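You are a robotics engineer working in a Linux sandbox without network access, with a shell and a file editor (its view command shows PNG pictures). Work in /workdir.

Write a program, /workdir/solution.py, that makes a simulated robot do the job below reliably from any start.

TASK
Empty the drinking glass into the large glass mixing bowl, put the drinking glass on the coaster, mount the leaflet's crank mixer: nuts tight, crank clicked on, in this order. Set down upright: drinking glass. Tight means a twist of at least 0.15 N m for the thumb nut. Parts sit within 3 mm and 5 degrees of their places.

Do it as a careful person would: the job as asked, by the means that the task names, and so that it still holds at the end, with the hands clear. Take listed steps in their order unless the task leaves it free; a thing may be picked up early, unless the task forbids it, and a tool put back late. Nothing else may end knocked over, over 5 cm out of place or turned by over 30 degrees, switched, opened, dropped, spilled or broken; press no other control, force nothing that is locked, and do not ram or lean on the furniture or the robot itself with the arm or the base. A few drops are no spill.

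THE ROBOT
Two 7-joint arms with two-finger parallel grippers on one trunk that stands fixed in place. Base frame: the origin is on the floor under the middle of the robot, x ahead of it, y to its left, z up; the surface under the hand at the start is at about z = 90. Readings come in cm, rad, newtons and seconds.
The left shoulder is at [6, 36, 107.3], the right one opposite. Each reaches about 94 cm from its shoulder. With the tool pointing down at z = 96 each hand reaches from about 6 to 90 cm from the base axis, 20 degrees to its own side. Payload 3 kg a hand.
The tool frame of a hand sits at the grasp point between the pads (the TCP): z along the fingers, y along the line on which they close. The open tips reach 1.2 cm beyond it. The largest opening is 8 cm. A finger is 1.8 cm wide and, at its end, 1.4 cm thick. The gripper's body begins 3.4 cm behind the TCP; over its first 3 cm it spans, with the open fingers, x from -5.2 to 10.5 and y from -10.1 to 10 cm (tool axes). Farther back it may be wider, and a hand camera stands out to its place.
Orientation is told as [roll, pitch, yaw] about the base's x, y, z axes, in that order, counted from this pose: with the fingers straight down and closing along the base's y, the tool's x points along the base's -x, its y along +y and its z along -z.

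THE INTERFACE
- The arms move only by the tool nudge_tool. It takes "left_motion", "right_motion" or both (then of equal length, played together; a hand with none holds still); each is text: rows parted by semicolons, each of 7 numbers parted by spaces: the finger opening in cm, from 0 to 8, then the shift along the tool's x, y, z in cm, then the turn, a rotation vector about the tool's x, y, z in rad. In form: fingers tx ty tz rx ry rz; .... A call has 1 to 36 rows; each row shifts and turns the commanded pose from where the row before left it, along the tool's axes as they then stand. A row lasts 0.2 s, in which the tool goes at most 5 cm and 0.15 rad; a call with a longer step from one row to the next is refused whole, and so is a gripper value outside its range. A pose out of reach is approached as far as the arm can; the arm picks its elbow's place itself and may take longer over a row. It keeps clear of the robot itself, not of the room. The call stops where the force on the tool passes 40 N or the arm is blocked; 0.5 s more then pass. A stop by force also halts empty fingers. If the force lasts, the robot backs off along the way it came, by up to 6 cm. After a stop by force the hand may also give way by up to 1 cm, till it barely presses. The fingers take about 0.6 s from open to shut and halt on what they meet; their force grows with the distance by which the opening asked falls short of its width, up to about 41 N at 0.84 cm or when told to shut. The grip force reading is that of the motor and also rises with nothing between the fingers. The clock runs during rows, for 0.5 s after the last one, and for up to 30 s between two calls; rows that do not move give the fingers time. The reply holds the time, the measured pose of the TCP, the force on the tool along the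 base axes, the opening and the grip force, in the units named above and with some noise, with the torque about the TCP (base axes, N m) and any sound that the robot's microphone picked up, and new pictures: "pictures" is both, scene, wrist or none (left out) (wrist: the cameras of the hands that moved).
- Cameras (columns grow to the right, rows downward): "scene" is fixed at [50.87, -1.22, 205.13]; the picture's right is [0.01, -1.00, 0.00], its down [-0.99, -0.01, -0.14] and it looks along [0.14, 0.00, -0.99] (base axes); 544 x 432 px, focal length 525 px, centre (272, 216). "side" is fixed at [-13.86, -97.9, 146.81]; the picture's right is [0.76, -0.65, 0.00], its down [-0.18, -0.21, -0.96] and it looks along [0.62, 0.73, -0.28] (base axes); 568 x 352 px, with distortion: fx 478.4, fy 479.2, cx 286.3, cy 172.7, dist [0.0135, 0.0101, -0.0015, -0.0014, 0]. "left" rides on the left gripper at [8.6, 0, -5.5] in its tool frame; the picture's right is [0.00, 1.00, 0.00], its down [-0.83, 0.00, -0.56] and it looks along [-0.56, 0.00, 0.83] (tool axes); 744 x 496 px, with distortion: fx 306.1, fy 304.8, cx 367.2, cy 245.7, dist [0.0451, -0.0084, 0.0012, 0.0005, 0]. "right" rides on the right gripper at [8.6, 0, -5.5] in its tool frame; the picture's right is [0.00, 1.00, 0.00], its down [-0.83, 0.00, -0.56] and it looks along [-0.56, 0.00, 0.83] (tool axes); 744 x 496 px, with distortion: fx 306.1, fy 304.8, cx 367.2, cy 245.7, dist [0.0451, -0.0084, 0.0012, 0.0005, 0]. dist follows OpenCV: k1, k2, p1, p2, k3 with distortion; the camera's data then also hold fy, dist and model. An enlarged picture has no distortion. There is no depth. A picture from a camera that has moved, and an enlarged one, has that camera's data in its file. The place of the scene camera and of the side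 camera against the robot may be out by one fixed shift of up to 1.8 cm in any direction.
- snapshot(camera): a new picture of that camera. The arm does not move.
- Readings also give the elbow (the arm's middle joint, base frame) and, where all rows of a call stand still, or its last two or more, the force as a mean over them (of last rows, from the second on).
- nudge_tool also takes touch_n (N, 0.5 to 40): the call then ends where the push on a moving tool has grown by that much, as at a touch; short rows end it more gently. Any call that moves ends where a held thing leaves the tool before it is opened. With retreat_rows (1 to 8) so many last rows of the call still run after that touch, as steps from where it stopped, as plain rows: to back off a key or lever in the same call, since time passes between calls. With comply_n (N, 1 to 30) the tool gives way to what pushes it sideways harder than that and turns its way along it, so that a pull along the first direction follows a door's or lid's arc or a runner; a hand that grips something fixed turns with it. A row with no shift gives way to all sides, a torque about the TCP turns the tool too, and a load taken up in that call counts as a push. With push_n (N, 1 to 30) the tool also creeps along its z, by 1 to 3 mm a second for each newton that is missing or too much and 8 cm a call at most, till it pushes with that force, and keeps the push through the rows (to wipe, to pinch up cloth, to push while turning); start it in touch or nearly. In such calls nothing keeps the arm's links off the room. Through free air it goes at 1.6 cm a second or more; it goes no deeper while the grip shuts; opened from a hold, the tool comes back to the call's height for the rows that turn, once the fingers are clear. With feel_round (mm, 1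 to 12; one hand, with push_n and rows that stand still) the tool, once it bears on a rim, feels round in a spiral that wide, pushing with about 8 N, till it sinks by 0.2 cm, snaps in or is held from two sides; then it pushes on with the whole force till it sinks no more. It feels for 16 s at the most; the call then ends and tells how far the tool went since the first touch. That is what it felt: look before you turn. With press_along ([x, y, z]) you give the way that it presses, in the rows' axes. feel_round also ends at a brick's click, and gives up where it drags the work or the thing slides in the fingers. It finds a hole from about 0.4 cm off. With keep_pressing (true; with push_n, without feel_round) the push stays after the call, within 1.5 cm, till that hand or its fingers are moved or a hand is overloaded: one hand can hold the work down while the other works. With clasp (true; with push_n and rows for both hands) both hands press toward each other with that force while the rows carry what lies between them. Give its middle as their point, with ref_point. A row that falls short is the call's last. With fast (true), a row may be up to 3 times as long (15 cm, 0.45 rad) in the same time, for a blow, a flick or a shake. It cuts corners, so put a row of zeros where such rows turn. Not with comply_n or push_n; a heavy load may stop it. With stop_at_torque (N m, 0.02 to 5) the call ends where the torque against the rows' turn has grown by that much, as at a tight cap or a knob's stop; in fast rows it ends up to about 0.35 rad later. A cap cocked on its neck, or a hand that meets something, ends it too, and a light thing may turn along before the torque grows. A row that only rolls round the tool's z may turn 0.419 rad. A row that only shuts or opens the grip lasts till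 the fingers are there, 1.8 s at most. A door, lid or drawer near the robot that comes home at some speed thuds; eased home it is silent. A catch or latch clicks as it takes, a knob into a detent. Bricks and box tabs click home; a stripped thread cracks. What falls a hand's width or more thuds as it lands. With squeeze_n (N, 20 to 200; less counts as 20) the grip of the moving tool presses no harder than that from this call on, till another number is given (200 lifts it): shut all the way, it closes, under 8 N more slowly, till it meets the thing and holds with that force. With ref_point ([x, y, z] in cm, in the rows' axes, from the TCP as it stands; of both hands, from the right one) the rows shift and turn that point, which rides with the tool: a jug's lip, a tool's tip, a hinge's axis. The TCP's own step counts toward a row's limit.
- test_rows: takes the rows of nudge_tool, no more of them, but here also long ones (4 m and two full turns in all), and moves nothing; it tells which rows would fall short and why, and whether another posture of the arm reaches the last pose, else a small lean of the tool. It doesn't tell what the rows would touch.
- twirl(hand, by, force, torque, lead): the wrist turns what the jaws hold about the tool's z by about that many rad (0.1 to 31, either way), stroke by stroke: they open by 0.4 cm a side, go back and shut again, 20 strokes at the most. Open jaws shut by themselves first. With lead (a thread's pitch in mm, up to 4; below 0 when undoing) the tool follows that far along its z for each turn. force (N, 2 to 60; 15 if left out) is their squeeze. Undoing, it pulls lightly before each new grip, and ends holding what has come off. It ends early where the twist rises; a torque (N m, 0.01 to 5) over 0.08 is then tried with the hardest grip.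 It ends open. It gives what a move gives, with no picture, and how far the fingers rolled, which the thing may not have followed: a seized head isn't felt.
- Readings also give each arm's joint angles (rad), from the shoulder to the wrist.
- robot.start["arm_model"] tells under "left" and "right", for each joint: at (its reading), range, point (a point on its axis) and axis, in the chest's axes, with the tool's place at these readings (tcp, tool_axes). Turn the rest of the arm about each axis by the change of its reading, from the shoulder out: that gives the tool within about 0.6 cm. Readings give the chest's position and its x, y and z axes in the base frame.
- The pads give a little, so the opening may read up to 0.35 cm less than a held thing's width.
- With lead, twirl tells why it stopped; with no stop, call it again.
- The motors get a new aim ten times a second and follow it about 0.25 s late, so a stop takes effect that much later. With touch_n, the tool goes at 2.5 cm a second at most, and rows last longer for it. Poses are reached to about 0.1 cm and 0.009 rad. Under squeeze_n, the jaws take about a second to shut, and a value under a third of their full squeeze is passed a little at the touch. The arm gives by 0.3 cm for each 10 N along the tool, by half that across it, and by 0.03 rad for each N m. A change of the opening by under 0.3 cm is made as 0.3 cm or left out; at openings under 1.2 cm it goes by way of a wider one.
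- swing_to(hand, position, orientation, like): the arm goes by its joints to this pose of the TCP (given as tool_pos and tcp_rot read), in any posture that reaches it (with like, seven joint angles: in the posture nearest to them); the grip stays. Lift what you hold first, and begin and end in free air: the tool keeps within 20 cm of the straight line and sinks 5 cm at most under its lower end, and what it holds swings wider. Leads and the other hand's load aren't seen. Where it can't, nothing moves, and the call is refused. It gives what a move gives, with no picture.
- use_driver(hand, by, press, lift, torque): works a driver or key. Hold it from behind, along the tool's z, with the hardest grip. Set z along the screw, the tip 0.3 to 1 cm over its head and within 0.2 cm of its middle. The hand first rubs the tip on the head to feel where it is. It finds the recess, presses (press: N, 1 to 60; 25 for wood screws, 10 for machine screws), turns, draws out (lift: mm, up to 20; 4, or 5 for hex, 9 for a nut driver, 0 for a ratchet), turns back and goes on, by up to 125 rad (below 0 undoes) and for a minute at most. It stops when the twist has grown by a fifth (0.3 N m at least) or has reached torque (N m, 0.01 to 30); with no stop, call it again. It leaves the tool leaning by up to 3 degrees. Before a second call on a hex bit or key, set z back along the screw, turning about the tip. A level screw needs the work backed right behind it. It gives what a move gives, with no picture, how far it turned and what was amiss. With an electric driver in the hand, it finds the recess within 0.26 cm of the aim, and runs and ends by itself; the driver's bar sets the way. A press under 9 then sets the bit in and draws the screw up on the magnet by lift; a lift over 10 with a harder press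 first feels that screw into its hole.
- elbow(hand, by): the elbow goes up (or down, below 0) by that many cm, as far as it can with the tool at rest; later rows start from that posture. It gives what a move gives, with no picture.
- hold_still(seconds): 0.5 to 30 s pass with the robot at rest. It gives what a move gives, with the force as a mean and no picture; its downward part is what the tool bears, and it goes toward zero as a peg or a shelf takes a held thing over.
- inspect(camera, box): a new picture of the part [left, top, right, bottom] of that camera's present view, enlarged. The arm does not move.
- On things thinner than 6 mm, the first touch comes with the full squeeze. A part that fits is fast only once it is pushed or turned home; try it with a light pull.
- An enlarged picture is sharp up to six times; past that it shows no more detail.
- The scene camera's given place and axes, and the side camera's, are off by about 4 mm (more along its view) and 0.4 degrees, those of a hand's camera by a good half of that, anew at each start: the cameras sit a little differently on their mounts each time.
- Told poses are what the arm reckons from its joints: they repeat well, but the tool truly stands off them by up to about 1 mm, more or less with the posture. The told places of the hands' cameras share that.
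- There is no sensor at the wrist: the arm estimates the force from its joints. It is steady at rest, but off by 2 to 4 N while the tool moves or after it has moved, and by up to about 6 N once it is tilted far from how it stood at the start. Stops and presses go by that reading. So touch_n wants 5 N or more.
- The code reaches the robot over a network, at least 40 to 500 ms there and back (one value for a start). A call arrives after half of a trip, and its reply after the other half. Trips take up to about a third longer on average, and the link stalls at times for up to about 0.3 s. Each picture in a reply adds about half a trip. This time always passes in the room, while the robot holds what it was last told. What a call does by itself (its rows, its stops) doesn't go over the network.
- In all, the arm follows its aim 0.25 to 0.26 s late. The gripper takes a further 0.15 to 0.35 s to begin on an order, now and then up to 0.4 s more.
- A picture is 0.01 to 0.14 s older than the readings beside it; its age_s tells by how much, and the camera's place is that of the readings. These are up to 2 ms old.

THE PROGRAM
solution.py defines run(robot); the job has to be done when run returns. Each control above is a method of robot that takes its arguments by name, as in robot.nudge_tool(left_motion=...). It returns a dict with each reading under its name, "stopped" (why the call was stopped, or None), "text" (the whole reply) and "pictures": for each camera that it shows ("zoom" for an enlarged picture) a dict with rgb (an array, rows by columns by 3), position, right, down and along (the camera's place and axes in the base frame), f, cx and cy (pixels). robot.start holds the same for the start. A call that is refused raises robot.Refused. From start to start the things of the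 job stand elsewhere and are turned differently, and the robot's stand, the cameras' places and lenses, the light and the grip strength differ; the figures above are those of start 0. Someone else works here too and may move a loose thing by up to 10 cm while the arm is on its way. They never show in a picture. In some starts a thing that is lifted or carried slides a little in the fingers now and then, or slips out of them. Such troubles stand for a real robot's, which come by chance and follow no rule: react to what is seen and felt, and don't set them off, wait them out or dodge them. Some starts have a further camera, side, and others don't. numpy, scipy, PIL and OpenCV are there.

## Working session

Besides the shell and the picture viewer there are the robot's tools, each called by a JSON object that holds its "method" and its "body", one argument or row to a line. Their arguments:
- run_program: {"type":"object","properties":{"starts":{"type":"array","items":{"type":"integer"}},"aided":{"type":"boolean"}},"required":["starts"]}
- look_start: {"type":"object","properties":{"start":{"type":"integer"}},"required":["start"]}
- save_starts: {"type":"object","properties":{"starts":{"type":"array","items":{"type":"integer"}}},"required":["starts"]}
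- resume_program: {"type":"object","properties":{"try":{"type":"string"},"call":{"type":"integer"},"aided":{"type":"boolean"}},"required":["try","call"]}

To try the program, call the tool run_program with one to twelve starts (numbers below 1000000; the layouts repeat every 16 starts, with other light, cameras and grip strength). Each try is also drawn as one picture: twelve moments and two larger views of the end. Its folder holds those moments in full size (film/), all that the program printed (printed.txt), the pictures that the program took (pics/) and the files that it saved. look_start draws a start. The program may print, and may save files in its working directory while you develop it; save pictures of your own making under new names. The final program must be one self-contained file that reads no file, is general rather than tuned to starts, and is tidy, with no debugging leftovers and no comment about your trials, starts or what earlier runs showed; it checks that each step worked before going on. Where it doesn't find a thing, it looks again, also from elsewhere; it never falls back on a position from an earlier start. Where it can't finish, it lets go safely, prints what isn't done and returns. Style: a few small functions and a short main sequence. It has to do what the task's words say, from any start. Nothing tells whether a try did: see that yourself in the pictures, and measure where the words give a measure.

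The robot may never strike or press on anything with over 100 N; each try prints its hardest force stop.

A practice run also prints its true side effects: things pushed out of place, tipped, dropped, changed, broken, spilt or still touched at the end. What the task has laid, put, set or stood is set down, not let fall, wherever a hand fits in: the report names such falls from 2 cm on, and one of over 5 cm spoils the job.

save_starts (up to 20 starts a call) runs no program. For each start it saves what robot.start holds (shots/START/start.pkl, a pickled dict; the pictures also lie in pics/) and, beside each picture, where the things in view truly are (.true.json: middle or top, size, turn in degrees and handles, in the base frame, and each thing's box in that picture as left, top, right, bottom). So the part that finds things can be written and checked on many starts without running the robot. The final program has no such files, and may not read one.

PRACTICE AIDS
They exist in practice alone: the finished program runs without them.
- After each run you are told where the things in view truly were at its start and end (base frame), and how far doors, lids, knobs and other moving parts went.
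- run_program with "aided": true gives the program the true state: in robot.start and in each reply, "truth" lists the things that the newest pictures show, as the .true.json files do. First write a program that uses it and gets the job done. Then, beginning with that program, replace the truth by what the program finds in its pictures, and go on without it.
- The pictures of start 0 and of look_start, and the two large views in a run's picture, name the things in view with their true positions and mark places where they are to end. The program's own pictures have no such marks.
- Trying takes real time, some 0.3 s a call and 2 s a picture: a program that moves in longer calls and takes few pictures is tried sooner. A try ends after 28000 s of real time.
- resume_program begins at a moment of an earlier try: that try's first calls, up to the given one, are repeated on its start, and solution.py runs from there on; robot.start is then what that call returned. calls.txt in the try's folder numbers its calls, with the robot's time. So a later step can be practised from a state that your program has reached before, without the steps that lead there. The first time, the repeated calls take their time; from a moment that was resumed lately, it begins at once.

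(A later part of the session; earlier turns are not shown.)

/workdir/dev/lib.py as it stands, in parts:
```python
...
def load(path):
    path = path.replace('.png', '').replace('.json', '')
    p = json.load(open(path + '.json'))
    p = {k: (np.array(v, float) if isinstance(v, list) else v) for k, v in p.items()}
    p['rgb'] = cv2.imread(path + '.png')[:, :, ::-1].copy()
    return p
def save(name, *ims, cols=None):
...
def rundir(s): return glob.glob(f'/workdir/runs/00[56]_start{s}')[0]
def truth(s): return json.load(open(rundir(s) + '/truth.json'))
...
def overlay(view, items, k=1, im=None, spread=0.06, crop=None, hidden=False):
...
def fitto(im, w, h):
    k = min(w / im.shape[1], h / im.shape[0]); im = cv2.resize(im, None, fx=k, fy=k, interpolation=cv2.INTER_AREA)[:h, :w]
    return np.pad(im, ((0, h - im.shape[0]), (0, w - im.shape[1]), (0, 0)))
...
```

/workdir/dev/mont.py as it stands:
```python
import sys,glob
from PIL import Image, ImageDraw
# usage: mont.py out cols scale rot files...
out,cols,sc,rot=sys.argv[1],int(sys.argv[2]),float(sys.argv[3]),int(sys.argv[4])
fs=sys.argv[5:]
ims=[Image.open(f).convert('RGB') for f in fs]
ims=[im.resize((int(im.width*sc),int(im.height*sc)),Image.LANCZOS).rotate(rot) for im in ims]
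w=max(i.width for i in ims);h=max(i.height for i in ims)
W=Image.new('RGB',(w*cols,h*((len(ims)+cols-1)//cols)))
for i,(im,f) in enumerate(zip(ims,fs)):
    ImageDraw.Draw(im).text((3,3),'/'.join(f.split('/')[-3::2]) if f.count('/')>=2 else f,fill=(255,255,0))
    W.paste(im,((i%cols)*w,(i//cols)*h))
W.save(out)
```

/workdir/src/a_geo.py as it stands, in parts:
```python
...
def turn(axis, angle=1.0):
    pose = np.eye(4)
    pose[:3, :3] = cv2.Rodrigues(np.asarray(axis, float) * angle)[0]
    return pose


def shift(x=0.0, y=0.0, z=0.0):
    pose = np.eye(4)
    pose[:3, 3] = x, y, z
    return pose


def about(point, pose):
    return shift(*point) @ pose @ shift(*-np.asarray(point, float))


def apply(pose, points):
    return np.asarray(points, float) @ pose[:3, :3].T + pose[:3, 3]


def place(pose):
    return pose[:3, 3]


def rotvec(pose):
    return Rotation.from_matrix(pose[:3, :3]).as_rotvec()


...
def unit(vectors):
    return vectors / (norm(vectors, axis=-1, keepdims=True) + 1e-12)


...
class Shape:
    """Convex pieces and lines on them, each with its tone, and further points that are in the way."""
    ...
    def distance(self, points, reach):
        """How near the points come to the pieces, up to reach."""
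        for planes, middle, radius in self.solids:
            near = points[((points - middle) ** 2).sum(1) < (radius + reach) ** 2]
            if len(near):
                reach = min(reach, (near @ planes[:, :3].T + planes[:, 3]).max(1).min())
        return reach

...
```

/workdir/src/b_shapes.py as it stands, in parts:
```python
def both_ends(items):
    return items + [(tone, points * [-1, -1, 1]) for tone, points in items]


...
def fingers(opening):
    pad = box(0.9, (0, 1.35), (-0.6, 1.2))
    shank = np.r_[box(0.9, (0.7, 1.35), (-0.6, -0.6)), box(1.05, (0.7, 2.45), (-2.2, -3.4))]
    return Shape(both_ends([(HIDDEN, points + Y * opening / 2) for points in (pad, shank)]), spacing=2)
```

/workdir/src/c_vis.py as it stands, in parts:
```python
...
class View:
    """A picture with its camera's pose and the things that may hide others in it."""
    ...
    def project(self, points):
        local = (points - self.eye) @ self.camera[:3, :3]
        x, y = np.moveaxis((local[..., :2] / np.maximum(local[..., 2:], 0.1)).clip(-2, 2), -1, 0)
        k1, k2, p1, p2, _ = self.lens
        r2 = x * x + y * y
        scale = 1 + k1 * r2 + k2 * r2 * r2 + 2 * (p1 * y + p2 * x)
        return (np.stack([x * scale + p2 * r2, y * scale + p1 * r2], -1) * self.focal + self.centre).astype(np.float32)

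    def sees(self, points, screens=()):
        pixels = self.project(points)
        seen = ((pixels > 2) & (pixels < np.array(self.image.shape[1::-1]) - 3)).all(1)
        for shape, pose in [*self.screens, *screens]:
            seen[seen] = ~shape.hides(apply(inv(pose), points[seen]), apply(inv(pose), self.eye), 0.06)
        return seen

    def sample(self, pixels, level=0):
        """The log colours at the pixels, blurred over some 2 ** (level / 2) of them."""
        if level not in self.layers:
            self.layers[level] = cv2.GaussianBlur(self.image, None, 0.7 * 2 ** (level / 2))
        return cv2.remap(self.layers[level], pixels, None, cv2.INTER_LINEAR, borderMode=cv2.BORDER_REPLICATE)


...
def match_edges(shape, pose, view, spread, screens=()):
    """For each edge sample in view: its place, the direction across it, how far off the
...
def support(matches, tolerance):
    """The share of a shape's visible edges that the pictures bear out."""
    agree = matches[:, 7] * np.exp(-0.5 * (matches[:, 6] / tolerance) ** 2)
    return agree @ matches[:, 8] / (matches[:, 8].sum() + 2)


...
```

View /workdir/pics/m.png

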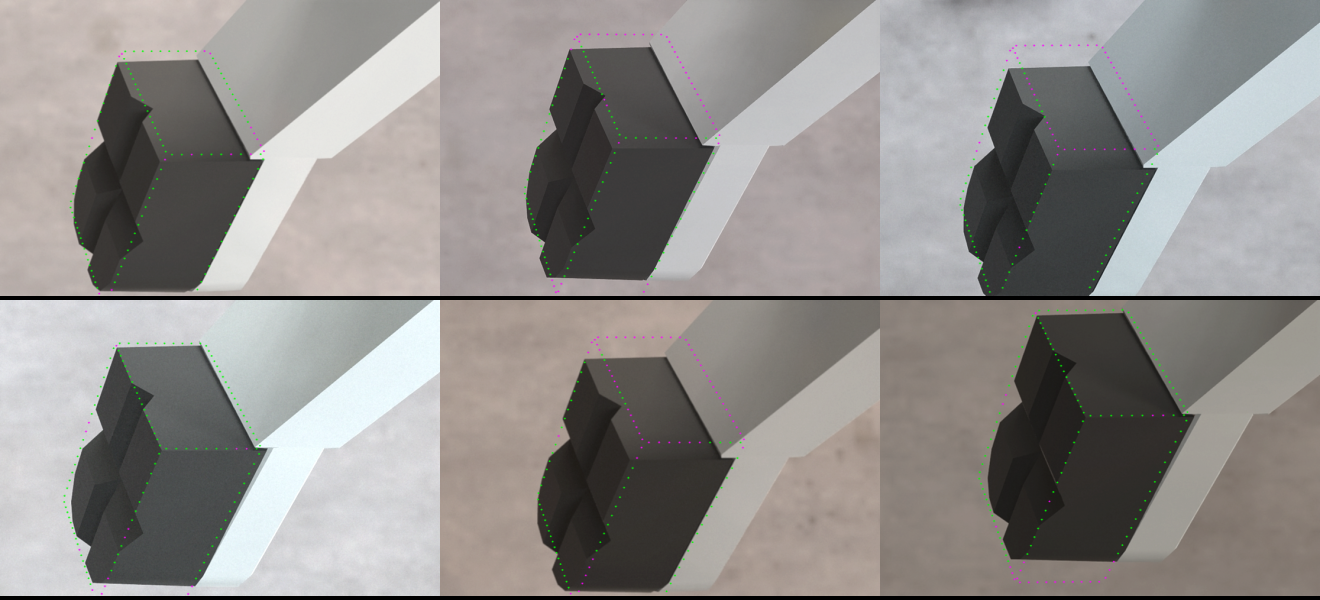

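```bash
cd /workdir; cat >> src/b_shapes.py <<'E'


OPEN_PADS = Shape(both_ends([(DARK, box(0.89, (4.01, 4.89), (-0.57, 1.19)))]), spacing=0.1)
E
cat >> dev/lib.py <<'E'
MOUNT = np.eye(4); MOUNT[:3] = np.transpose([[0, 1, 0], unit(np.array([-0.827, 0, -0.562])), unit(np.array([-0.562, 0, 0.827])), [8.555, 0, -5.405]])
def tool_of(pic): return View(pic).camera @ inv(MOUNT)
def calib(pics):
    V = [View(p, inv(tool_of(p))) for p in pics]
    A, sc = fit(OPEN_PADS, np.eye(4), V, [.3] * 3 + [.004] * 3, (.3, .15, .07, .03), shift(*place(MOUNT)))
    return inv(A), sc
def view_of(pic, C, g=8):
    T = tool_of(pic); return View(pic, T @ C @ inv(T), [(fingers(g), T)])
_cache = {}
def dataset(s):
    """survey views and zoom views of a layout"""
    if s in _cache: return _cache[s]
    fs = sorted(glob.glob(rundir(s) + '/pics/*.png'))[5:]
    sv, zv = [], []
    C = {side: calib([load(f) for f in fs if side in os.path.basename(f)])[0] for side in ('left', 'right')}
    for f in fs:
        b = os.path.basename(f)
        if 'left' in b: side = 'left'
        if 'right' in b: side = 'right'
        (zv if 'zoom' in b else sv).append(view_of(load(f), C[side]))
    _cache.clear(); _cache[s] = sv, zv
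    return sv, zv
E
cd dev; cat > cal3.py <<'E'
from lib import *
print(pickle.load(open('cal1.pkl', 'rb'))[0,'left'][0], MOUNT)
for (s, side), (M, x) in pickle.load(open('cal1.pkl', 'rb')).items():
    B = about(place(M), shift(*x[:3]) @ turn(x[3:6]))
    fs = sorted(glob.glob(rundir(s) + f'/pics/*_{side}.png'))[1:]
    for sub in (fs, fs[:1], fs[3:]):
        C, sc = calib([load(f) for f in sub])
        print(s, side, 'pads: at tcp', place(C), 'rot', np.degrees(rotvec(C)), '%.2f' % sc, '| bundle', place(B), np.degrees(rotvec(B)))
E
python3 cal3.py
```

```text
[[-0.    -0.827 -0.563  8.566]
 [ 1.    -0.    -0.    -0.001]
 [ 0.    -0.563  0.827 -5.417]
 [ 0.     0.     0.     1.   ]] [[ 0.    -0.827 -0.562  8.555]
 [ 1.     0.     0.     0.   ]
 [ 0.    -0.562  0.827 -5.405]
 [ 0.     0.     0.     1.   ]]
0 left pads: at tcp [ 0.186 -0.071 -0.311] rot [-0.042 -0.038  0.049] 0.61 | bundle [ 0.177 -0.067 -0.248] [-0.148 -0.133  0.249]
0 left pads: at tcp [ 0.18  -0.071 -0.295] rot [-0.017 -0.016  0.022] 0.53 | bundle [ 0.177 -0.067 -0.248] [-0.148 -0.133  0.249]
0 left pads: at tcp [ 0.182 -0.071 -0.305] rot [-0.014 -0.022  0.021] 0.60 | bundle [ 0.177 -0.067 -0.248] [-0.148 -0.133  0.249]
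0 right pads: at tcp [ 0.227 -0.109 -0.249] rot [ 0.033 -0.045  0.003] 0.65 | bundle [ 0.204 -0.12  -0.105] [ 0.001 -0.11  -0.391]
0 right pads: at tcp [ 0.217 -0.109 -0.237] rot [ 0.013 -0.016  0.008] 0.58 | bundle [ 0.204 -0.12  -0.105] [ 0.001 -0.11  -0.391]
0 right pads: at tcp [ 0.217 -0.112 -0.238] rot [ 0.018 -0.018  0.006] 0.59 | bundle [ 0.204 -0.12  -0.105] [ 0.001 -0.11  -0.391]
2 left pads: at tcp [ 0.124 -0.033 -0.333] rot [-0.033 -0.054  0.03 ] 0.63 | bundle [ 0.153 -0.048 -0.208] [-0.133 -0.249  0.28 ]
2 left pads: at tcp [ 0.116 -0.031 -0.322] rot [-0.012 -0.028  0.013] 0.58 | bundle [ 0.153 -0.048 -0.208] [-0.133 -0.249  0.28 ]
2 left pads: at tcp [ 0.116 -0.031 -0.324] rot [-0.011 -0.029  0.012] 0.61 | bundle [ 0.153 -0.048 -0.208] [-0.133 -0.249  0.28 ]
2 right pads: at tcp [-0.071 -0.235 -0.087] rot [-0.027 -0.034  0.042] 0.66 | bundle [ 0.045 -0.237 -0.129] [ 0.197 -0.051  0.198]
2 right pads: at tcp [-0.057 -0.232 -0.086] rot [ 0.027 -0.016  0.019] 0.60 | bundle [ 0.045 -0.237 -0.129] [ 0.197 -0.051  0.198]
2 right pads: at tcp [-0.072 -0.233 -0.087] rot [ 0.004 -0.016  0.029] 0.61 | bundle [ 0.045 -0.237 -0.129] [ 0.197 -0.051  0.198]
3 left pads: at tcp [ 0.152  0.113 -0.276] rot [ 0.017 -0.052 -0.009] 0.63 | bundle [ 0.084  0.095 -0.06 ] [ 0.049 -0.178 -0.009]
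3 left pads: at tcp [ 0.146  0.11  -0.266] rot [ 0.008 -0.023 -0.018] 0.60 | bundle [ 0.084  0.095 -0.06 ] [ 0.049 -0.178 -0.009]
3 left pads: at tcp [ 0.147  0.11  -0.265] rot [ 0.001 -0.023 -0.012] 0.60 | bundle [ 0.084  0.095 -0.06 ] [ 0.049 -0.178 -0.009]
3 right pads: at tcp [ 0.111 -0.022  0.18 ] rot [-0.004 -0.012  0.001] 0.65 | bundle [ 0.157 -0.011  0.124] [-0.228  0.291  0.239]
3 right pads: at tcp [ 0.091 -0.018  0.143] rot [ 0.003  0.017 -0.   ] 0.57 | bundle [ 0.157 -0.011  0.124] [-0.228  0.291  0.239]
3 right pads: at tcp [ 0.106 -0.022  0.167] rot [ 0.03   0.017 -0.013] 0.58 | bundle [ 0.157 -0.011  0.124] [-0.228  0.291  0.239]
```

```bash
cd /workdir/dev; cat > cal4.py <<'E'
from lib import *
R = []
for s in range(16):
    for side in ('left', 'right'):
        fs = sorted(glob.glob(rundir(s) + f'/pics/*_{side}.png'))[1:]
        C, sc = calib([load(f) for f in fs]); R.append([*place(C), sc])
R = np.array(R); print(R.mean(0), R.std(0), abs(R).max(0), R.min(0))
E
python3 cal4.py; cat > fit1.py <<'E'
from lib import *
name, kind = sys.argv[1], sys.argv[2]; starts = list(map(int, sys.argv[3:]))
ims = []
for s in starts:
    sv, zv = dataset(s)
    for t in truth(s):
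        if t['name'] != name or 'centre' not in t: continue
        c = np.array(t['centre']); S = SHAPES[kind]
        lo, hi = S.cloud.min(0), S.cloud.max(0); mid = (lo + hi) / 2
        if kind in ('bowl', 'glass', 'nut', 'beater'): mid[:2] = 0
        if t['tilt'] > 10: continue
        G = shift(*c) @ turn(Z, radians(t['yaw'])) @ shift(*-mid)
        near = [v for v in zv if norm(v.project(c) - [372, 248]) < 150]
        t0 = time.time()
        P, sc = fit(S, G, sv + near, [.5, .5, .5, .002, .002, .05])
        print(s, 'd', place(P) - place(G), 'z', place(P)[2].round(2), 'yaw', np.degrees(rotvec(P @ inv(G))), '%.2f' % sc, len(near), '%.1fs' % (time.time() - t0))
        for v in near[:2]: ims.append(fitto(overlay(v, [(S, P)], 2, crop=30)[::-1, ::-1], 660, 440))
if ims: save('m', *ims[:6], cols=2)
E
python3 fit1.py 'mixer bridge' bridge 0 3 5 8 9 12
```

```text
[ 0.016 -0.018 -0.097  0.626] [0.151 0.118 0.21  0.039] [0.319 0.366 0.562 0.657] [-0.27  -0.254 -0.562  0.426]
0 d [ 0.004 -0.019 -0.18 ] z 92.86 yaw [ 0.007  0.09  -0.101] 0.48 1 0.8s
3 d [ 0.055  0.001 -0.025] z 93.01 yaw [ 0.025 -0.002 -0.095] 0.48 1 0.5s
5 d [-0.08   0.006  0.019] z 93.06 yaw [0.048 0.028 0.089] 0.55 1 0.6s
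8 d [ 0.044 -0.178 -0.217] z 92.82 yaw [0.009 0.008 0.079] 0.60 1 0.6s
9 d [ 0.034 -0.127 -0.111] z 92.93 yaw [-0.005 -0.017  0.091] 0.67 1 0.6s
12 d [ 0.185 -0.062  0.148] z 93.19 yaw [ 0.024 -0.065 -0.053] 0.66 1 0.6s
```

View /workdir/pics/m.png

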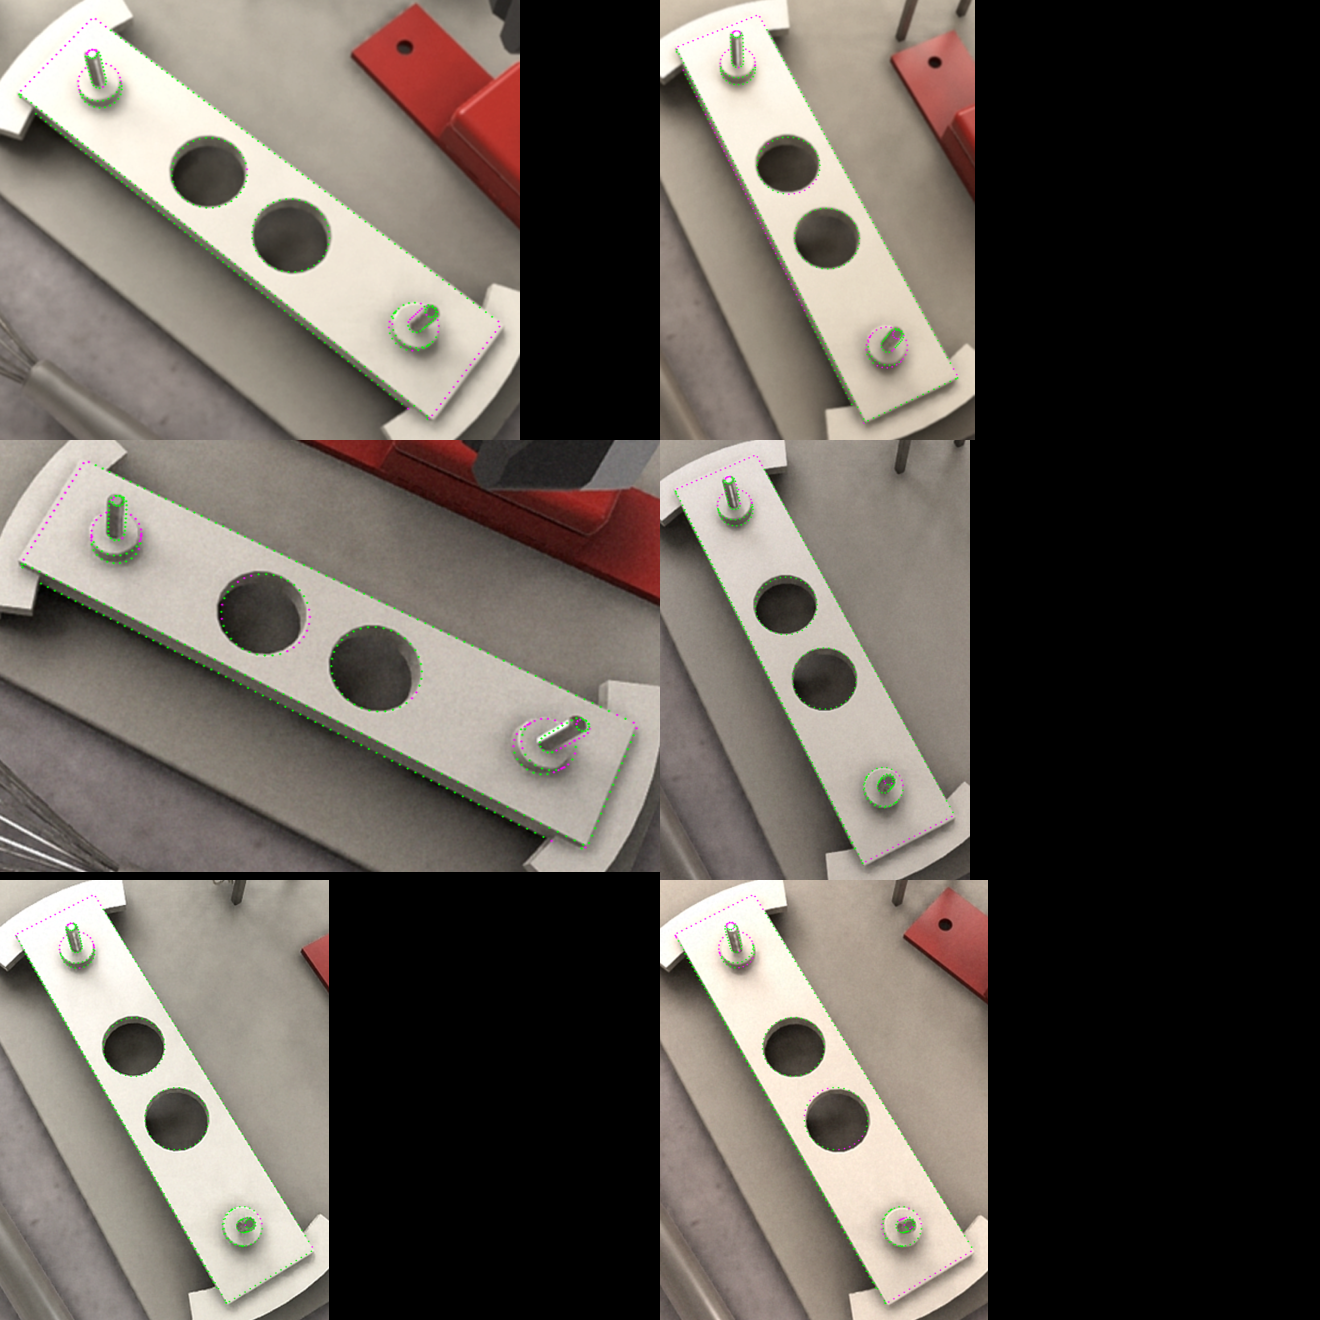

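```bash
cd /workdir/dev; python3 - <<'E'
s=open('lib.py').read()
s=s.replace('''def calib(pics):
    V = [View(p, inv(tool_of(p))) for p in pics]''','''def calib(pics, B=np.eye(4)):
    V = [View(p, B @ inv(tool_of(p))) for p in pics]''').replace("return inv(A), sc","return inv(A) @ B, sc")
s=s.replace("C = {side: calib([load(f) for f in fs if side in os.path.basename(f)])[0]","B = {k[1]: about(place(M), turn(x[3:6])) for k, (M, x) in pickle.load(open('/workdir/dev/cal1.pkl', 'rb')).items() if k[0] == s and os.environ.get('ROT')}\n    C = {side: calib([load(f) for f in fs if side in os.path.basename(f)], B.get(side, np.eye(4)))[0]")
open('lib.py','w').write(s)
E
export ROT=1; python3 fit1.py 'mixer bridge' bridge 0 2 3;  python3 fit1.py 'drinking glass' glass 0 2 3; cp ../pics/m.png ../pics/m2.png; python3 fit1.py 'large glass mixing bowl' bowl 0 2 3; cp ../pics/m.png ../pics/m3.png; python3 fit1.py 'thumb nut' nut 0 2 3; python3 fit1.py gearbox gearbox 0 2 3; python3 mont.py ../pics/m4.png 3 0.34 0 ../pics/m.png ../pics/m2.png ../pics/m3.png
```

```text
0 d [ 0.041 -0.026 -0.01 ] z 93.03 yaw [ 0.023 -0.073 -0.131] 0.59 1 0.7s
2 d [ 0.043 -0.15  -0.001] z 93.04 yaw [-0.003  0.069 -0.251] 0.56 1 0.6s
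3 d [ 0.135 -0.041 -0.004] z 93.03 yaw [ 0.036 -0.005 -0.15 ] 0.48 1 0.6s
0 d [ 0.133 -0.082  0.054] z 90.15 yaw [-0.011 -0.012  0.   ] 0.56 2 0.3s
2 d [ 0.111 -0.024 -0.022] z 90.08 yaw [-0.008  0.007 -0.   ] 0.52 2 0.3s
3 d [ 0.005 -0.181 -0.09 ] z 90.01 yaw [-0.007  0.002  0.   ] 0.43 2 0.3s
0 d [0.013 0.055 0.028] z 90.08 yaw [ 0.112  0.059 -0.017] 0.34 1 0.3s
2 d [ 0.138 -0.091 -0.136] z 89.91 yaw [-0.043 -0.008  0.   ] 0.30 1 0.2s
3 d [ 0.228 -0.125 -0.181] z 89.87 yaw [0.023 0.025 0.003] 0.33 0 0.2s
0 d [ 0.111 -0.078  0.135] z 90.93 yaw [ 0.002  0.001 -0.007] 0.44 0 0.2s
0 d [ 0.077 -0.071  0.231] z 91.03 yaw [ 0.002 -0.     0.014] 0.44 0 0.2s
2 d [-0.001 -0.051  0.301] z 91.1 yaw [ 0.002  0.001 -0.056] 0.44 0 0.2s
2 d [-0.022 -0.009  0.317] z 91.12 yaw [ 0.002 -0.001 -0.072] 0.46 0 0.1s
3 d [ 0.068 -0.062  0.002] z 90.8 yaw [ 0.002  0.    -0.043] 0.39 0 0.2s
3 d [-0.032 -0.15   0.049] z 90.85 yaw [ 0.001 -0.001 -0.014] 0.37 0 0.2s
0 d [ 0.038 -0.018  0.002] z 90.89 yaw [-0.023 -0.067  0.026] 0.45 1 0.6s
2 d [ 0.069 -0.108 -0.124] z 90.76 yaw [0.021 0.021 0.33 ] 0.44 1 0.6s
3 d [ 0.193 -0.076 -0.053] z 90.83 yaw [-0.01   0.027 -0.118] 0.43 1 0.5s
```

View /workdir/pics/m2.png

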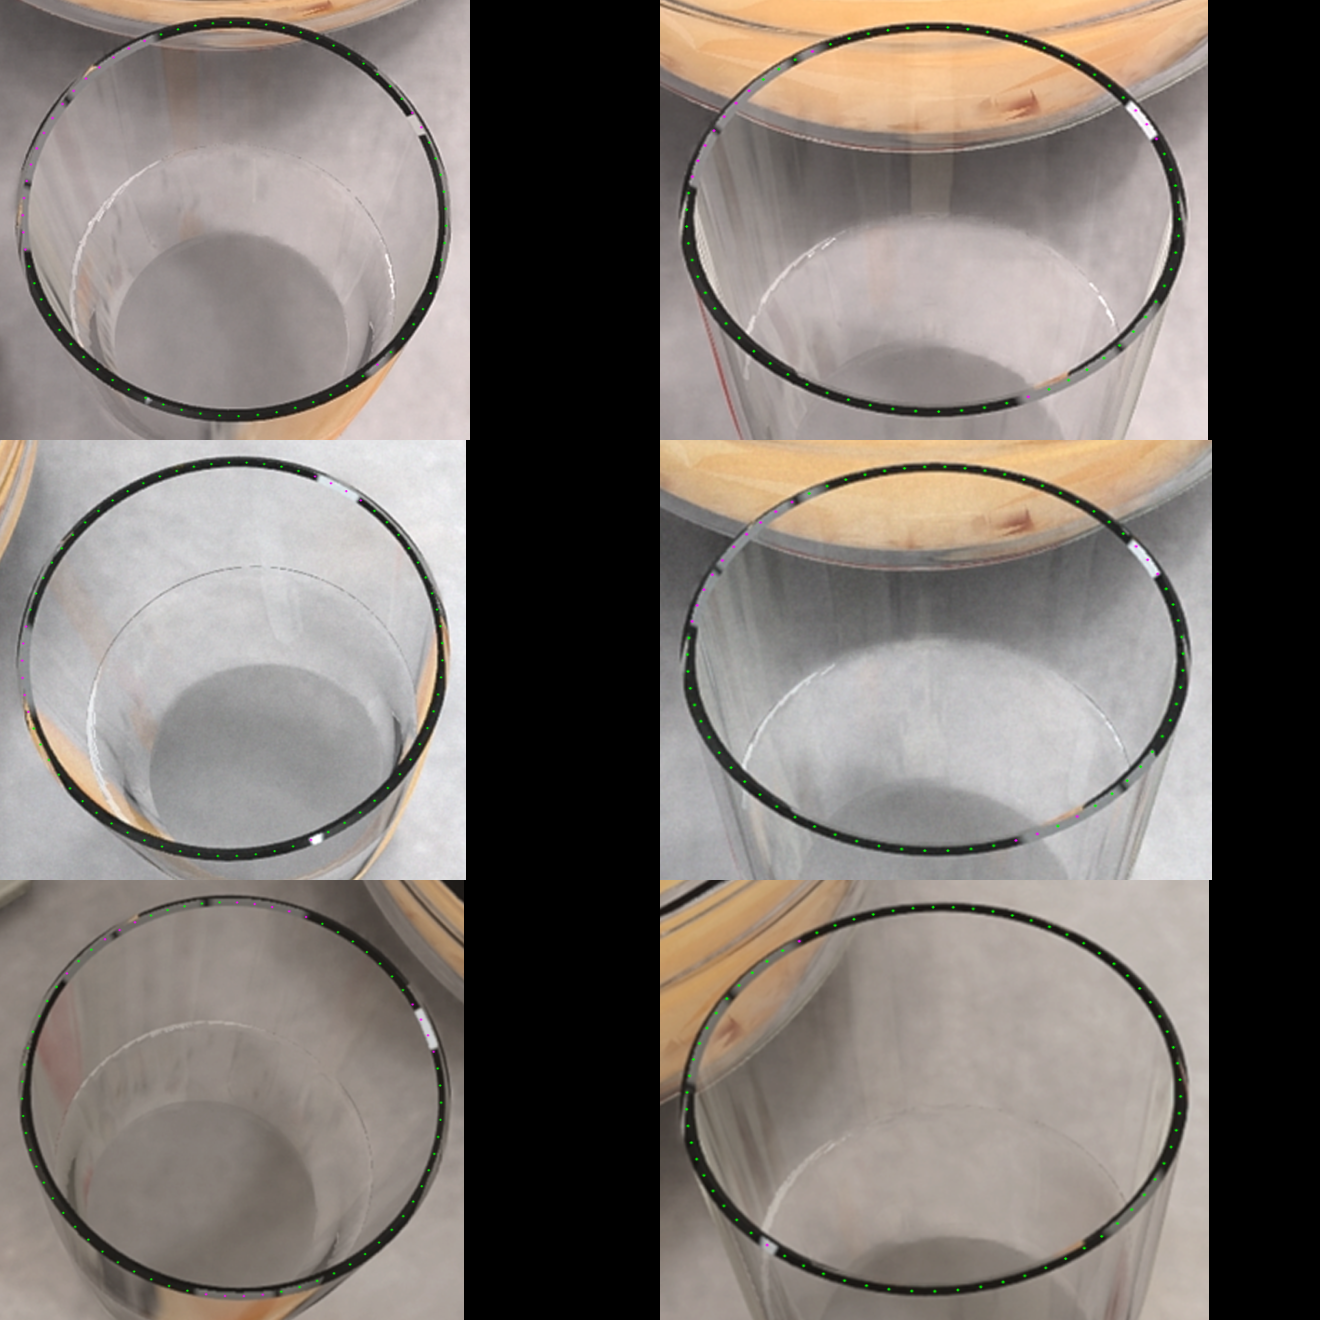

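View /workdir/pics/m.png

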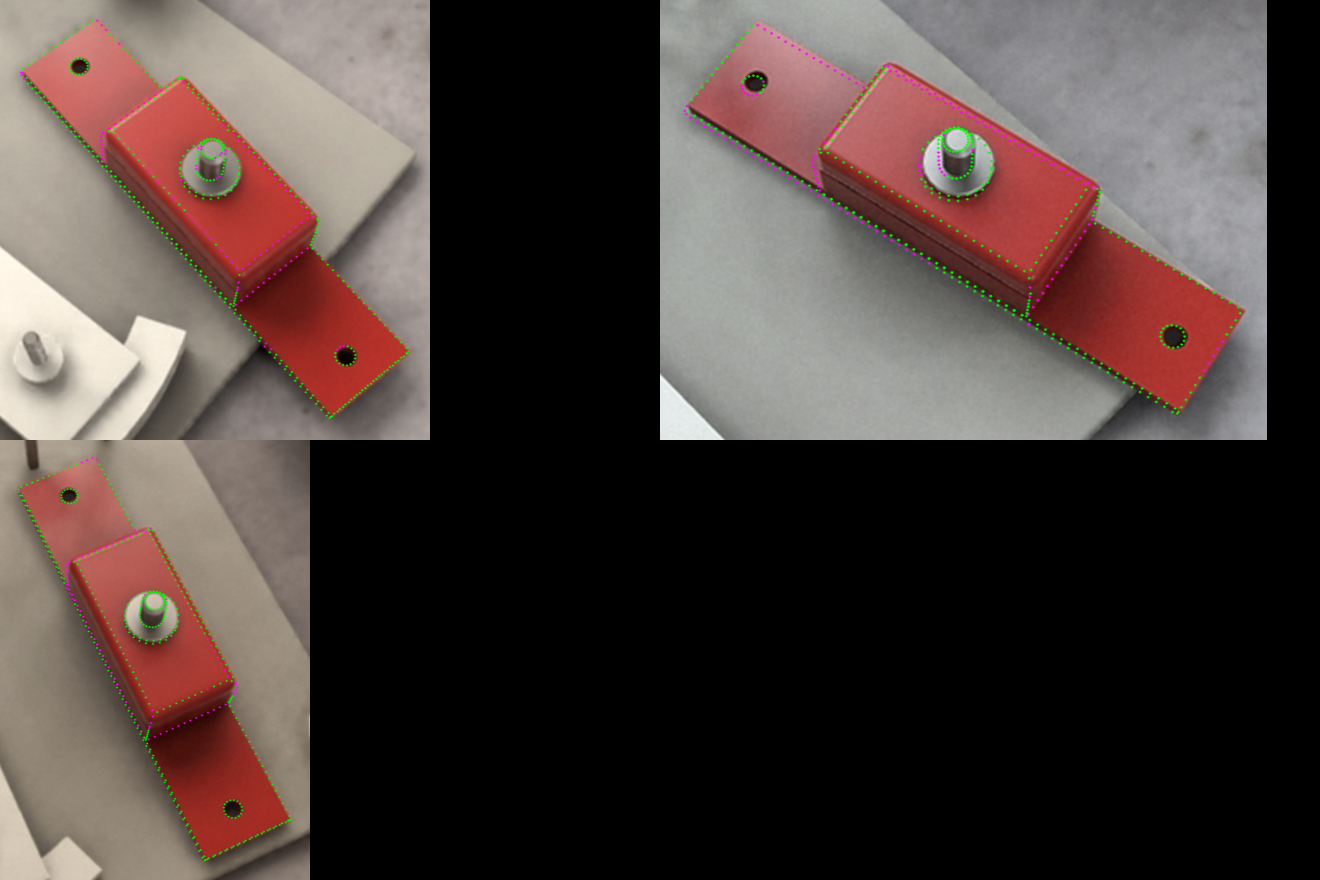

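```bash
cd /workdir; cat > src/d_find.py <<'E'


# ---------------------------------------------------------------- finding things

CELL = 0.3
GRID = np.stack(np.meshgrid(np.arange(26, 116, CELL), np.arange(-72, 72, CELL), indexing='ij'), -1)


def stands_out(colours, size, how):
    return cv2.morphologyEx(colours.mean(2), how, np.ones((int(size / CELL) | 1,) * 2))


CUES = {
    'dark': lambda c: stands_out(c, 6, cv2.MORPH_BLACKHAT) * 2.5 - 0.8,
    'line': lambda c: stands_out(c, 1.2, cv2.MORPH_BLACKHAT) * 5 - 0.2,
    'white': lambda c: stands_out(c, 7, cv2.MORPH_TOPHAT) * 3.5 - 0.2,
    'bright': lambda c: c.mean(2) * 3 + 0.3,
    'red': lambda c: (c @ [1, -1, 0] - abs(c @ [0, 1, -1])) * 2.5,
    'tan': lambda c: c @ [2.5, 0, -2.5],
    'green': lambda c: np.where(abs(c @ [1, 0, -1]) < 0.3, c @ [-8, 16, -8] + 0.2, 0),
}


def overhead(views, z, cue):
    """A map of how strongly the views show a cue at height z."""
    points = np.dstack([GRID, np.full(GRID.shape[:2], z)])
    coarse = points[2::4, 2::4]
    total, count = 0, 0.5
    for view in views:
        seen = view.sees(coarse.reshape(-1, 3)).reshape(coarse.shape[:2]) & (norm(coarse - view.eye, axis=2) < 62)
        seen = cv2.resize(seen.astype(np.float32), GRID.shape[1::-1]) > 0.99
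        colours = view.sample(view.project(points), 1)
        total = total + seen * CUES[cue](colours - np.median(colours[seen][::7], axis=0)).clip(0, 1)
        count = count + seen
    return (total / count).astype(np.float32)


def peaks(chart, size, count, least=0.1):
    """Poses on the table where a map looks like a ring or disc (outer, inner radius) or a bar ([length, width])."""
    bar = isinstance(size, list)
    span = np.arange(-(reach := int((norm(size) / 2 if bar else size[0]) / CELL) + 6), reach + 1) * CELL
    x, y = np.meshgrid(span, span, indexing='ij')
    yaws = np.linspace(0, pi, int(size[0]), endpoint=False) if bar else [0.0]
    scores = []
    for yaw in yaws:
        if bar:
            out = np.maximum(abs(x * cos(yaw) + y * sin(yaw)) - size[0] / 2, abs(y * cos(yaw) - x * sin(yaw)) - size[1] / 2)
        else:
            out = np.maximum(np.hypot(x, y) - size[0], size[1] - np.hypot(x, y))
        inside, around = (out <= 0) & (out > -2.5), (out > 0.3) & (out < 1.5)
        scores.append(cv2.filter2D(chart, -1, (inside / inside.sum() - around / around.sum()).astype(np.float32)))
    best, found = np.max(scores, 0), []
    while len(found) < count and best.max() > least:
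        at = np.unravel_index(best.argmax(), best.shape)
        found.append(shift(*GRID[at], TABLE) @ turn(Z, yaws[int(np.argmax([score[at] for score in scores]))]))
        best[norm(GRID - GRID[at], axis=2) < max(2, 0.3 * size[0])] = 0
    return found
E
cat > dev/det1.py <<'E'
from lib import *
s = int(sys.argv[1])
sv, zv = dataset(s)
ims = []
for z, cue in ((91.8, 'dark'), (100.4, 'line'), (93, 'white'), (90, 'bright'), (91.5, 'red'), (90.6, 'tan'), (90.8, 'green'), (101, 'dark'), (99, 'line')):
    t0 = time.time(); m = overhead(sv, z, cue); print(cue, time.time() - t0)
    ims.append(cv2.resize((m[::-1, ::-1] * 255).astype(np.uint8), None, fx=.92, fy=.92))
save('m', *ims, cols=3)
E
cd dev; python3 det1.py 9
```

```text
dark 0.2993590831756592
line 0.2352595329284668
white 0.2536189556121826
bright 0.23306655883789062
red 0.24657893180847168
tan 0.2213437557220459
green 0.21917462348937988
dark 0.23939299583435059
line 0.2489314079284668
```

View /workdir/pics/m.png

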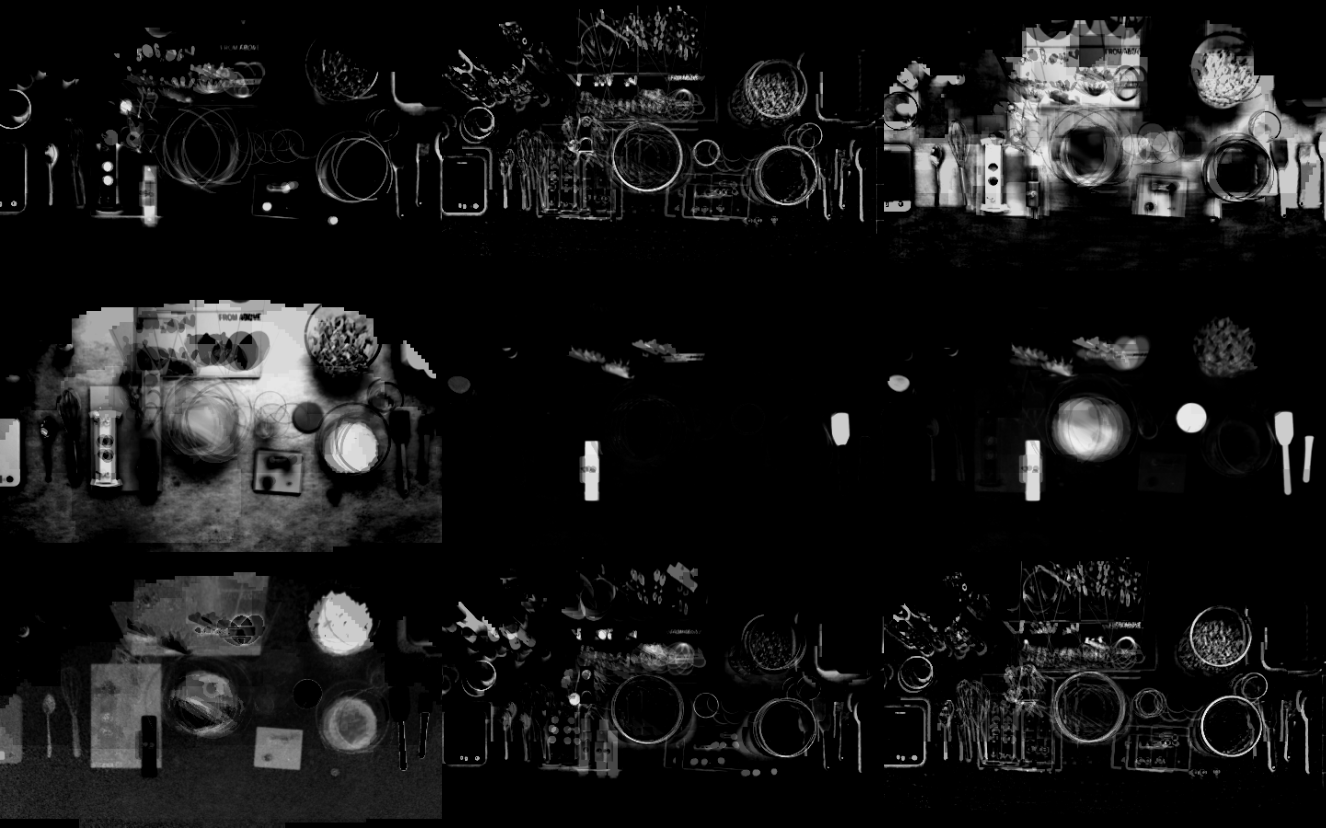

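```bash
cd /workdir; cat >> src/d_find.py <<'E'


class Thing:
    def __init__(self, kind, pose, score=1.0):
        self.kind, self.shape, self.pose, self.score = kind, SHAPES[kind], pose, score

    @property
    def at(self):
        return place(self.pose)

    @property
    def middle(self):
        return apply(self.pose, self.shape.cloud.mean(0))


def all_ways(pose, count):
    return [turn(Z, angle) @ pose for angle in np.arange(count) * 2 * pi / count]


# For each kind: the cue that shows it, at what height and size, the number of places to try,
# the poses that it may have there, and how far it may then be off in height and in tilt.
LOOKS = {
    'bowl': [('line', 10.2, (11.5, 10.9), 2, [shift()], 0.15, 0.003)],
    'side bowl': [('line', 8.9, (10, 9.4), 4, [shift()], 0.15, 0.003)],
    'leaflet': [('green', 0, [42, 4], 3, [turn(Z, -pi / 2) @ shift(7.7, y) for y in (-6, -3, 0, 3, 6)], 0.1, 0.003)],
    'mixer board': [('green', 0.8, [34, 23], 3, all_ways(shift(), 2), 0.1, 0.003)],
    'crank board': [('green', 0.8, [15, 13], 4, all_ways(shift(), 4), 0.1, 0.003)],
    'bridge': [('white', 3, [21.6, 4.8], 5, [shift(z=2.8)], 0.5, 0.03)],
    'gearbox': [('red', 1.3, [19.2, 4], 3, [shift(z=0.6)], 0.5, 0.03)],
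    'glass': [('line', 10.8, (4.25, 3.7), 4, [shift(z=0.2)], 0.3, 0.003)],
    'coaster': [('tan', 0.6, (4.8, 0), 4, [shift()], 0.1, 0.003)],
    'beater': [('dark', 1.9, (1.5, 0), 14, all_ways(shift(z=2.3) @ turn(Y, 1.5) @ shift(z=0.55), 16), 0.5, 0.1),
               ('dark', 11.2, (1.9, 0), 8, [shift(z=11.2), shift(z=10.4)], 0.5, 0.2)],
    'crank': [('dark', 1.9, (1.5, 0), 14, all_ways(shift(-5.6, 0, 0.7), 18)
               + all_ways(shift(z=1.9) @ turn(X, 1.43) @ shift(-5.6, 0, -3), 18)
               + all_ways(shift(z=1.9) @ turn(X, -1.43) @ shift(-5.6, 0, -3), 18), 0.4, 0.08)],
    'nut': [('dark', 1.9, (1.5, 0), 14, [shift(z=0.6)], 0.5, 0.02)],
}


def best_views(views, point, count, screens=()):
    clear = [view for view in views if view.sees(point + np.eye(3), screens).all()]
    return sorted(clear, key=lambda view: norm(view.eye - point))[:count]


def candidates(kind, views, known, spots):
    """Fits of a kind at all places where its cue shows, best first."""
    shape, found = SHAPES[kind], []
    screens = [(thing.shape, thing.pose) for thing in known if thing.kind in OPAQUE]
    for cue, z, size, count, poses, rise, tilt in LOOKS[kind]:
        if (key := (cue, z, str(size))) not in spots:
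            spots[key] = peaks(overhead(views, TABLE + z, cue), size, count, 0.2 if cue == 'dark' else 0.02)
        for spot in spots[key]:
            centre = place(spot) + z * Z
            near = best_views(views, centre, 5, screens if cue == 'dark' else ())
            if len(near) < 2 or cue == 'dark' and any(thing.shape.distance(apply(inv(thing.pose), [centre]), 1) < 0.2
                                                      for thing in known if thing.kind != 'mixer board'):
                continue
            guesses = [spot @ pose for pose in poses]
            if len(guesses) > 5:
                guesses = sorted(guesses, key=lambda guess: -support(np.vstack(
                    [match_edges(shape, guess, view, 0.3) for view in near[:2]]), 0.3))[:3]
            fits = [fit(shape, guess, near, [1.5, 1.5, rise, tilt, tilt, 0.2], (0.7, 0.4, 0.2, 0.12), screens=screens)
                    for guess in guesses]
            found.append(Thing(kind, *max(fits, key=lambda result: result[1])))
    return sorted(found, key=lambda thing: -thing.score)


OPAQUE = ('leaflet', 'mixer board', 'bridge', 'gearbox')
E
cat > dev/det2.py <<'E'
from lib import *
NAMES = {'bowl': ['large glass mixing bowl'], 'side bowl': ['glass flour bowl', 'glass potato bowl'], 'leaflet': ['mixer leaflet'], 'bridge': ['mixer bridge'], 'glass': ['drinking glass'], 'nut': ['thumb nut']}
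def err(th, T):
    lo, hi = th.shape.edges[:, :3].min(0), th.shape.edges[:, :3].max(0); c = apply(th.pose, (lo + hi) / 2)
    d = [norm((np.array(t.get('centre', t.get('top'))) - c)[:2]) for t in T if t['name'] in NAMES.get(th.kind, [th.kind])]
    return min(d) if d else -1
if __name__ == '__main__':
  for s in map(int, sys.argv[1:]):
    sv, zv = dataset(s); T = truth(s); known = []; spots = {}; out = []
    t0 = time.time()
    for kind in LOOKS:
        t1 = time.time(); c = candidates(kind, sv, known, spots)
        n = 2 if kind in ('side bowl', 'beater', 'nut') else 1
        if kind not in ('beater', 'crank', 'nut'): known += c[:n]
        out.append(kind + ' ' + ' '.join('%.2f(%.1f)' % (t.score, err(t, T)) for t in c[:n + (1 if kind not in ('beater', 'nut') else 2)]))
    print(s, '%.0fs' % (time.time() - t0), ' | '.join(out), flush=True)
E
cd dev; export OMP_NUM_THREADS=1 OPENBLAS_NUM_THREADS=1; unset ROT; (python3 det2.py 0 1 2 3 > o1.txt &  python3 det2.py 4 5 7 9 > o2.txt; wait); cat o1.txt o2.txt
```

```text
0 51s bowl 0.41(0.1) 0.17(47.8) | side bowl 0.69(0.3) 0.11(46.6) | leaflet 0.27(-1.0) 0.27(-1.0) | mixer board 0.55(0.1) 0.41(50.9) | crank board 0.60(90.0) 0.54(0.2) | bridge 0.48(39.6) 0.41(4.5) | gearbox 0.55(0.1) 0.28(5.7) | glass 0.56(0.2) 0.21(34.4) | coaster 0.65(0.3) 0.65(0.3) | beater 0.44(0.1) 0.39(0.2) 0.24(22.4) 0.23(37.5) | crank 0.59(0.2) 0.31(43.9) | nut 0.58(0.2) 0.57(0.2) 0.38(5.3) 0.33(53.4)
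1 36s bowl 0.58(0.1) 0.09(46.1) | side bowl 0.71(0.3) 0.37(0.3) 0.13(46.3) | leaflet 0.16(29.5) | mixer board 0.62(0.2) 0.26(44.2) | crank board 0.65(0.2) 0.41(54.8) | bridge 0.25(6.5) 0.23(13.5) | gearbox 0.60(0.1) 0.27(5.4) | glass 0.56(0.2) 0.15(70.7) | coaster 0.61(0.2) 0.61(0.2) | beater 0.43(0.5) 0.29(11.2) 0.26(19.7) 0.25(14.4) | crank 0.54(0.2) 0.35(54.2) | nut 0.58(0.3) 0.58(0.3) 0.36(53.1) 0.35(54.0)
2 33s bowl 0.37(0.1) | side bowl 0.74(0.0) 0.43(0.0) 0.12(46.9) | leaflet 0.32(35.4) 0.22(65.1) | mixer board 0.55(0.1) 0.33(10.2) | crank board 0.55(0.0) 0.52(54.2) | bridge 0.45(11.4) 0.22(39.5) | gearbox 0.61(0.1) 0.40(5.0) | glass 0.59(0.1) 0.24(33.3) | coaster 0.58(0.2) 0.53(0.2) | beater 0.23(51.4) 0.23(16.7) 0.23(20.2) 0.21(27.5) | crank 0.58(0.1) 0.30(10.6) | nut 0.59(0.1) 0.57(0.1) 0.36(5.3) 0.24(73.3)
3 42s bowl 0.43(0.2) | side bowl 0.67(0.3) 0.33(0.3) 0.11(47.0) | leaflet 0.16(26.1) 0.15(66.6) | mixer board 0.59(0.2) 0.21(10.5) | crank board 0.55(0.2) 0.26(55.0) | bridge 0.58(0.0) 0.21(97.1) | gearbox 0.57(0.1) 0.31(5.0) | glass 0.43(0.3) 0.14(35.4) | coaster 0.60(0.3) 0.60(0.3) | beater 0.42(0.3) 0.22(40.9) 0.21(23.3) 0.20(19.5) | crank 0.60(0.3) 0.32(6.5) | nut 0.56(0.2) 0.56(0.3) 0.37(5.3) 0.28(14.0)
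4 41s bowl 0.45(0.2) 0.09(45.3) | side bowl 0.74(0.2) 0.41(0.1) 0.13(47.5) | leaflet 0.61(103.2) 0.15(27.3) | mixer board 0.51(0.3) 0.26(10.2) | crank board 0.59(0.3) 0.27(53.4) | bridge 0.44(1.3) 0.22(6.4) | gearbox 0.52(0.2) 0.26(5.4) | glass 0.52(0.1) 0.11(55.2) | coaster 0.57(0.2) 0.57(0.2) | beater 0.24(14.6) 0.23(41.7) 0.21(44.5) 0.20(31.4) | crank 0.57(0.2) 0.32(7.6) | nut 0.57(0.2) 0.55(0.2) 0.32(5.6) 0.23(72.4)
5 50s bowl 0.39(0.5) 0.13(58.6) | side bowl 0.74(0.3) 0.49(0.3) 0.15(47.0) | leaflet 0.40(0.7) 0.28(40.1) | mixer board 0.56(0.1) 0.20(45.9) | crank board 0.51(0.3) 0.29(54.2) | bridge 0.39(48.6) 0.20(96.5) | gearbox 0.53(0.1) 0.30(5.7) | glass 0.51(0.5) 0.28(36.6) | coaster 0.68(0.3) 0.68(0.3) | beater 0.39(0.7) 0.31(0.2) 0.21(30.5) 0.21(35.8) | crank 0.54(0.3) 0.30(41.6) | nut 0.51(0.4) 0.44(0.4) 0.32(52.9) 0.29(6.6)
7 35s bowl 0.46(0.1) 0.10(47.5) | side bowl 0.69(0.2) 0.37(0.3) 0.11(47.1) | leaflet 0.30(40.0) 0.15(30.2) | mixer board 0.56(0.2) 0.18(81.6) | crank board 0.64(0.1) 0.22(42.7) | bridge 0.17(14.6) 0.12(79.0) | gearbox 0.51(0.1) 0.35(5.7) | glass 0.43(0.2) 0.26(32.0) | coaster 0.69(0.2) 0.68(0.1) | beater 0.31(0.3) 0.29(37.0) 0.25(27.0) 0.24(32.4) | crank 0.55(0.2) 0.28(8.5) | nut 0.57(0.1) 0.57(0.1) 0.30(37.4) 0.24(67.6)
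9 31s bowl 0.42(0.1) 0.15(46.3) | side bowl 0.70(0.1) 0.38(0.1) 0.12(46.8) | leaflet 0.20(36.0) 0.20(29.2) | mixer board 0.54(0.2) 0.33(10.4) | crank board 0.59(0.2) 0.23(45.7) | bridge 0.18(97.1) 0.18(21.3) | gearbox 0.62(0.2) 0.27(5.5) | glass 0.59(0.0) 0.20(34.0) | coaster 0.68(0.1) 0.68(0.1) | beater 0.22(27.2) 0.22(15.6) 0.20(28.5) 0.19(37.8) | crank 0.55(0.1) 0.28(74.4) | nut 0.61(0.1) 0.54(0.1) 0.23(72.1) 0.22(8.4)
```

```bash
cd /workdir/dev; cat > det1.py <<'E'
from lib import *
ims = []
CUES['flat'] = lambda c: c.mean(2) + 0.5
for s in (2, 4, 7):
    sv, zv = dataset(s)
    for z, cue in ((90, 'green'), (90, 'flat'), (90, 'line')):
        m = overhead(sv, z, cue)
        ims.append(cv2.resize((m[::-1, ::-1] * 255).astype(np.uint8), None, fx=.92, fy=.92)[:200])
for s in (2, 4, 7):
    sv, zv = dataset(s); t = [t for t in truth(s) if t['name'] == 'mixer leaflet'][0]
    P = shift(*t['centre'][:2], 90) @ turn(Z, radians(t['yaw'] + 90))
    ims.append(fitto(overlay(sv[2], [(SHAPES['leaflet'], P)], spread=.3)[::-1, ::-1], 441, 300))
save('m', *ims, cols=3)
E
python3 det1.py
```

```text
(no output)
```

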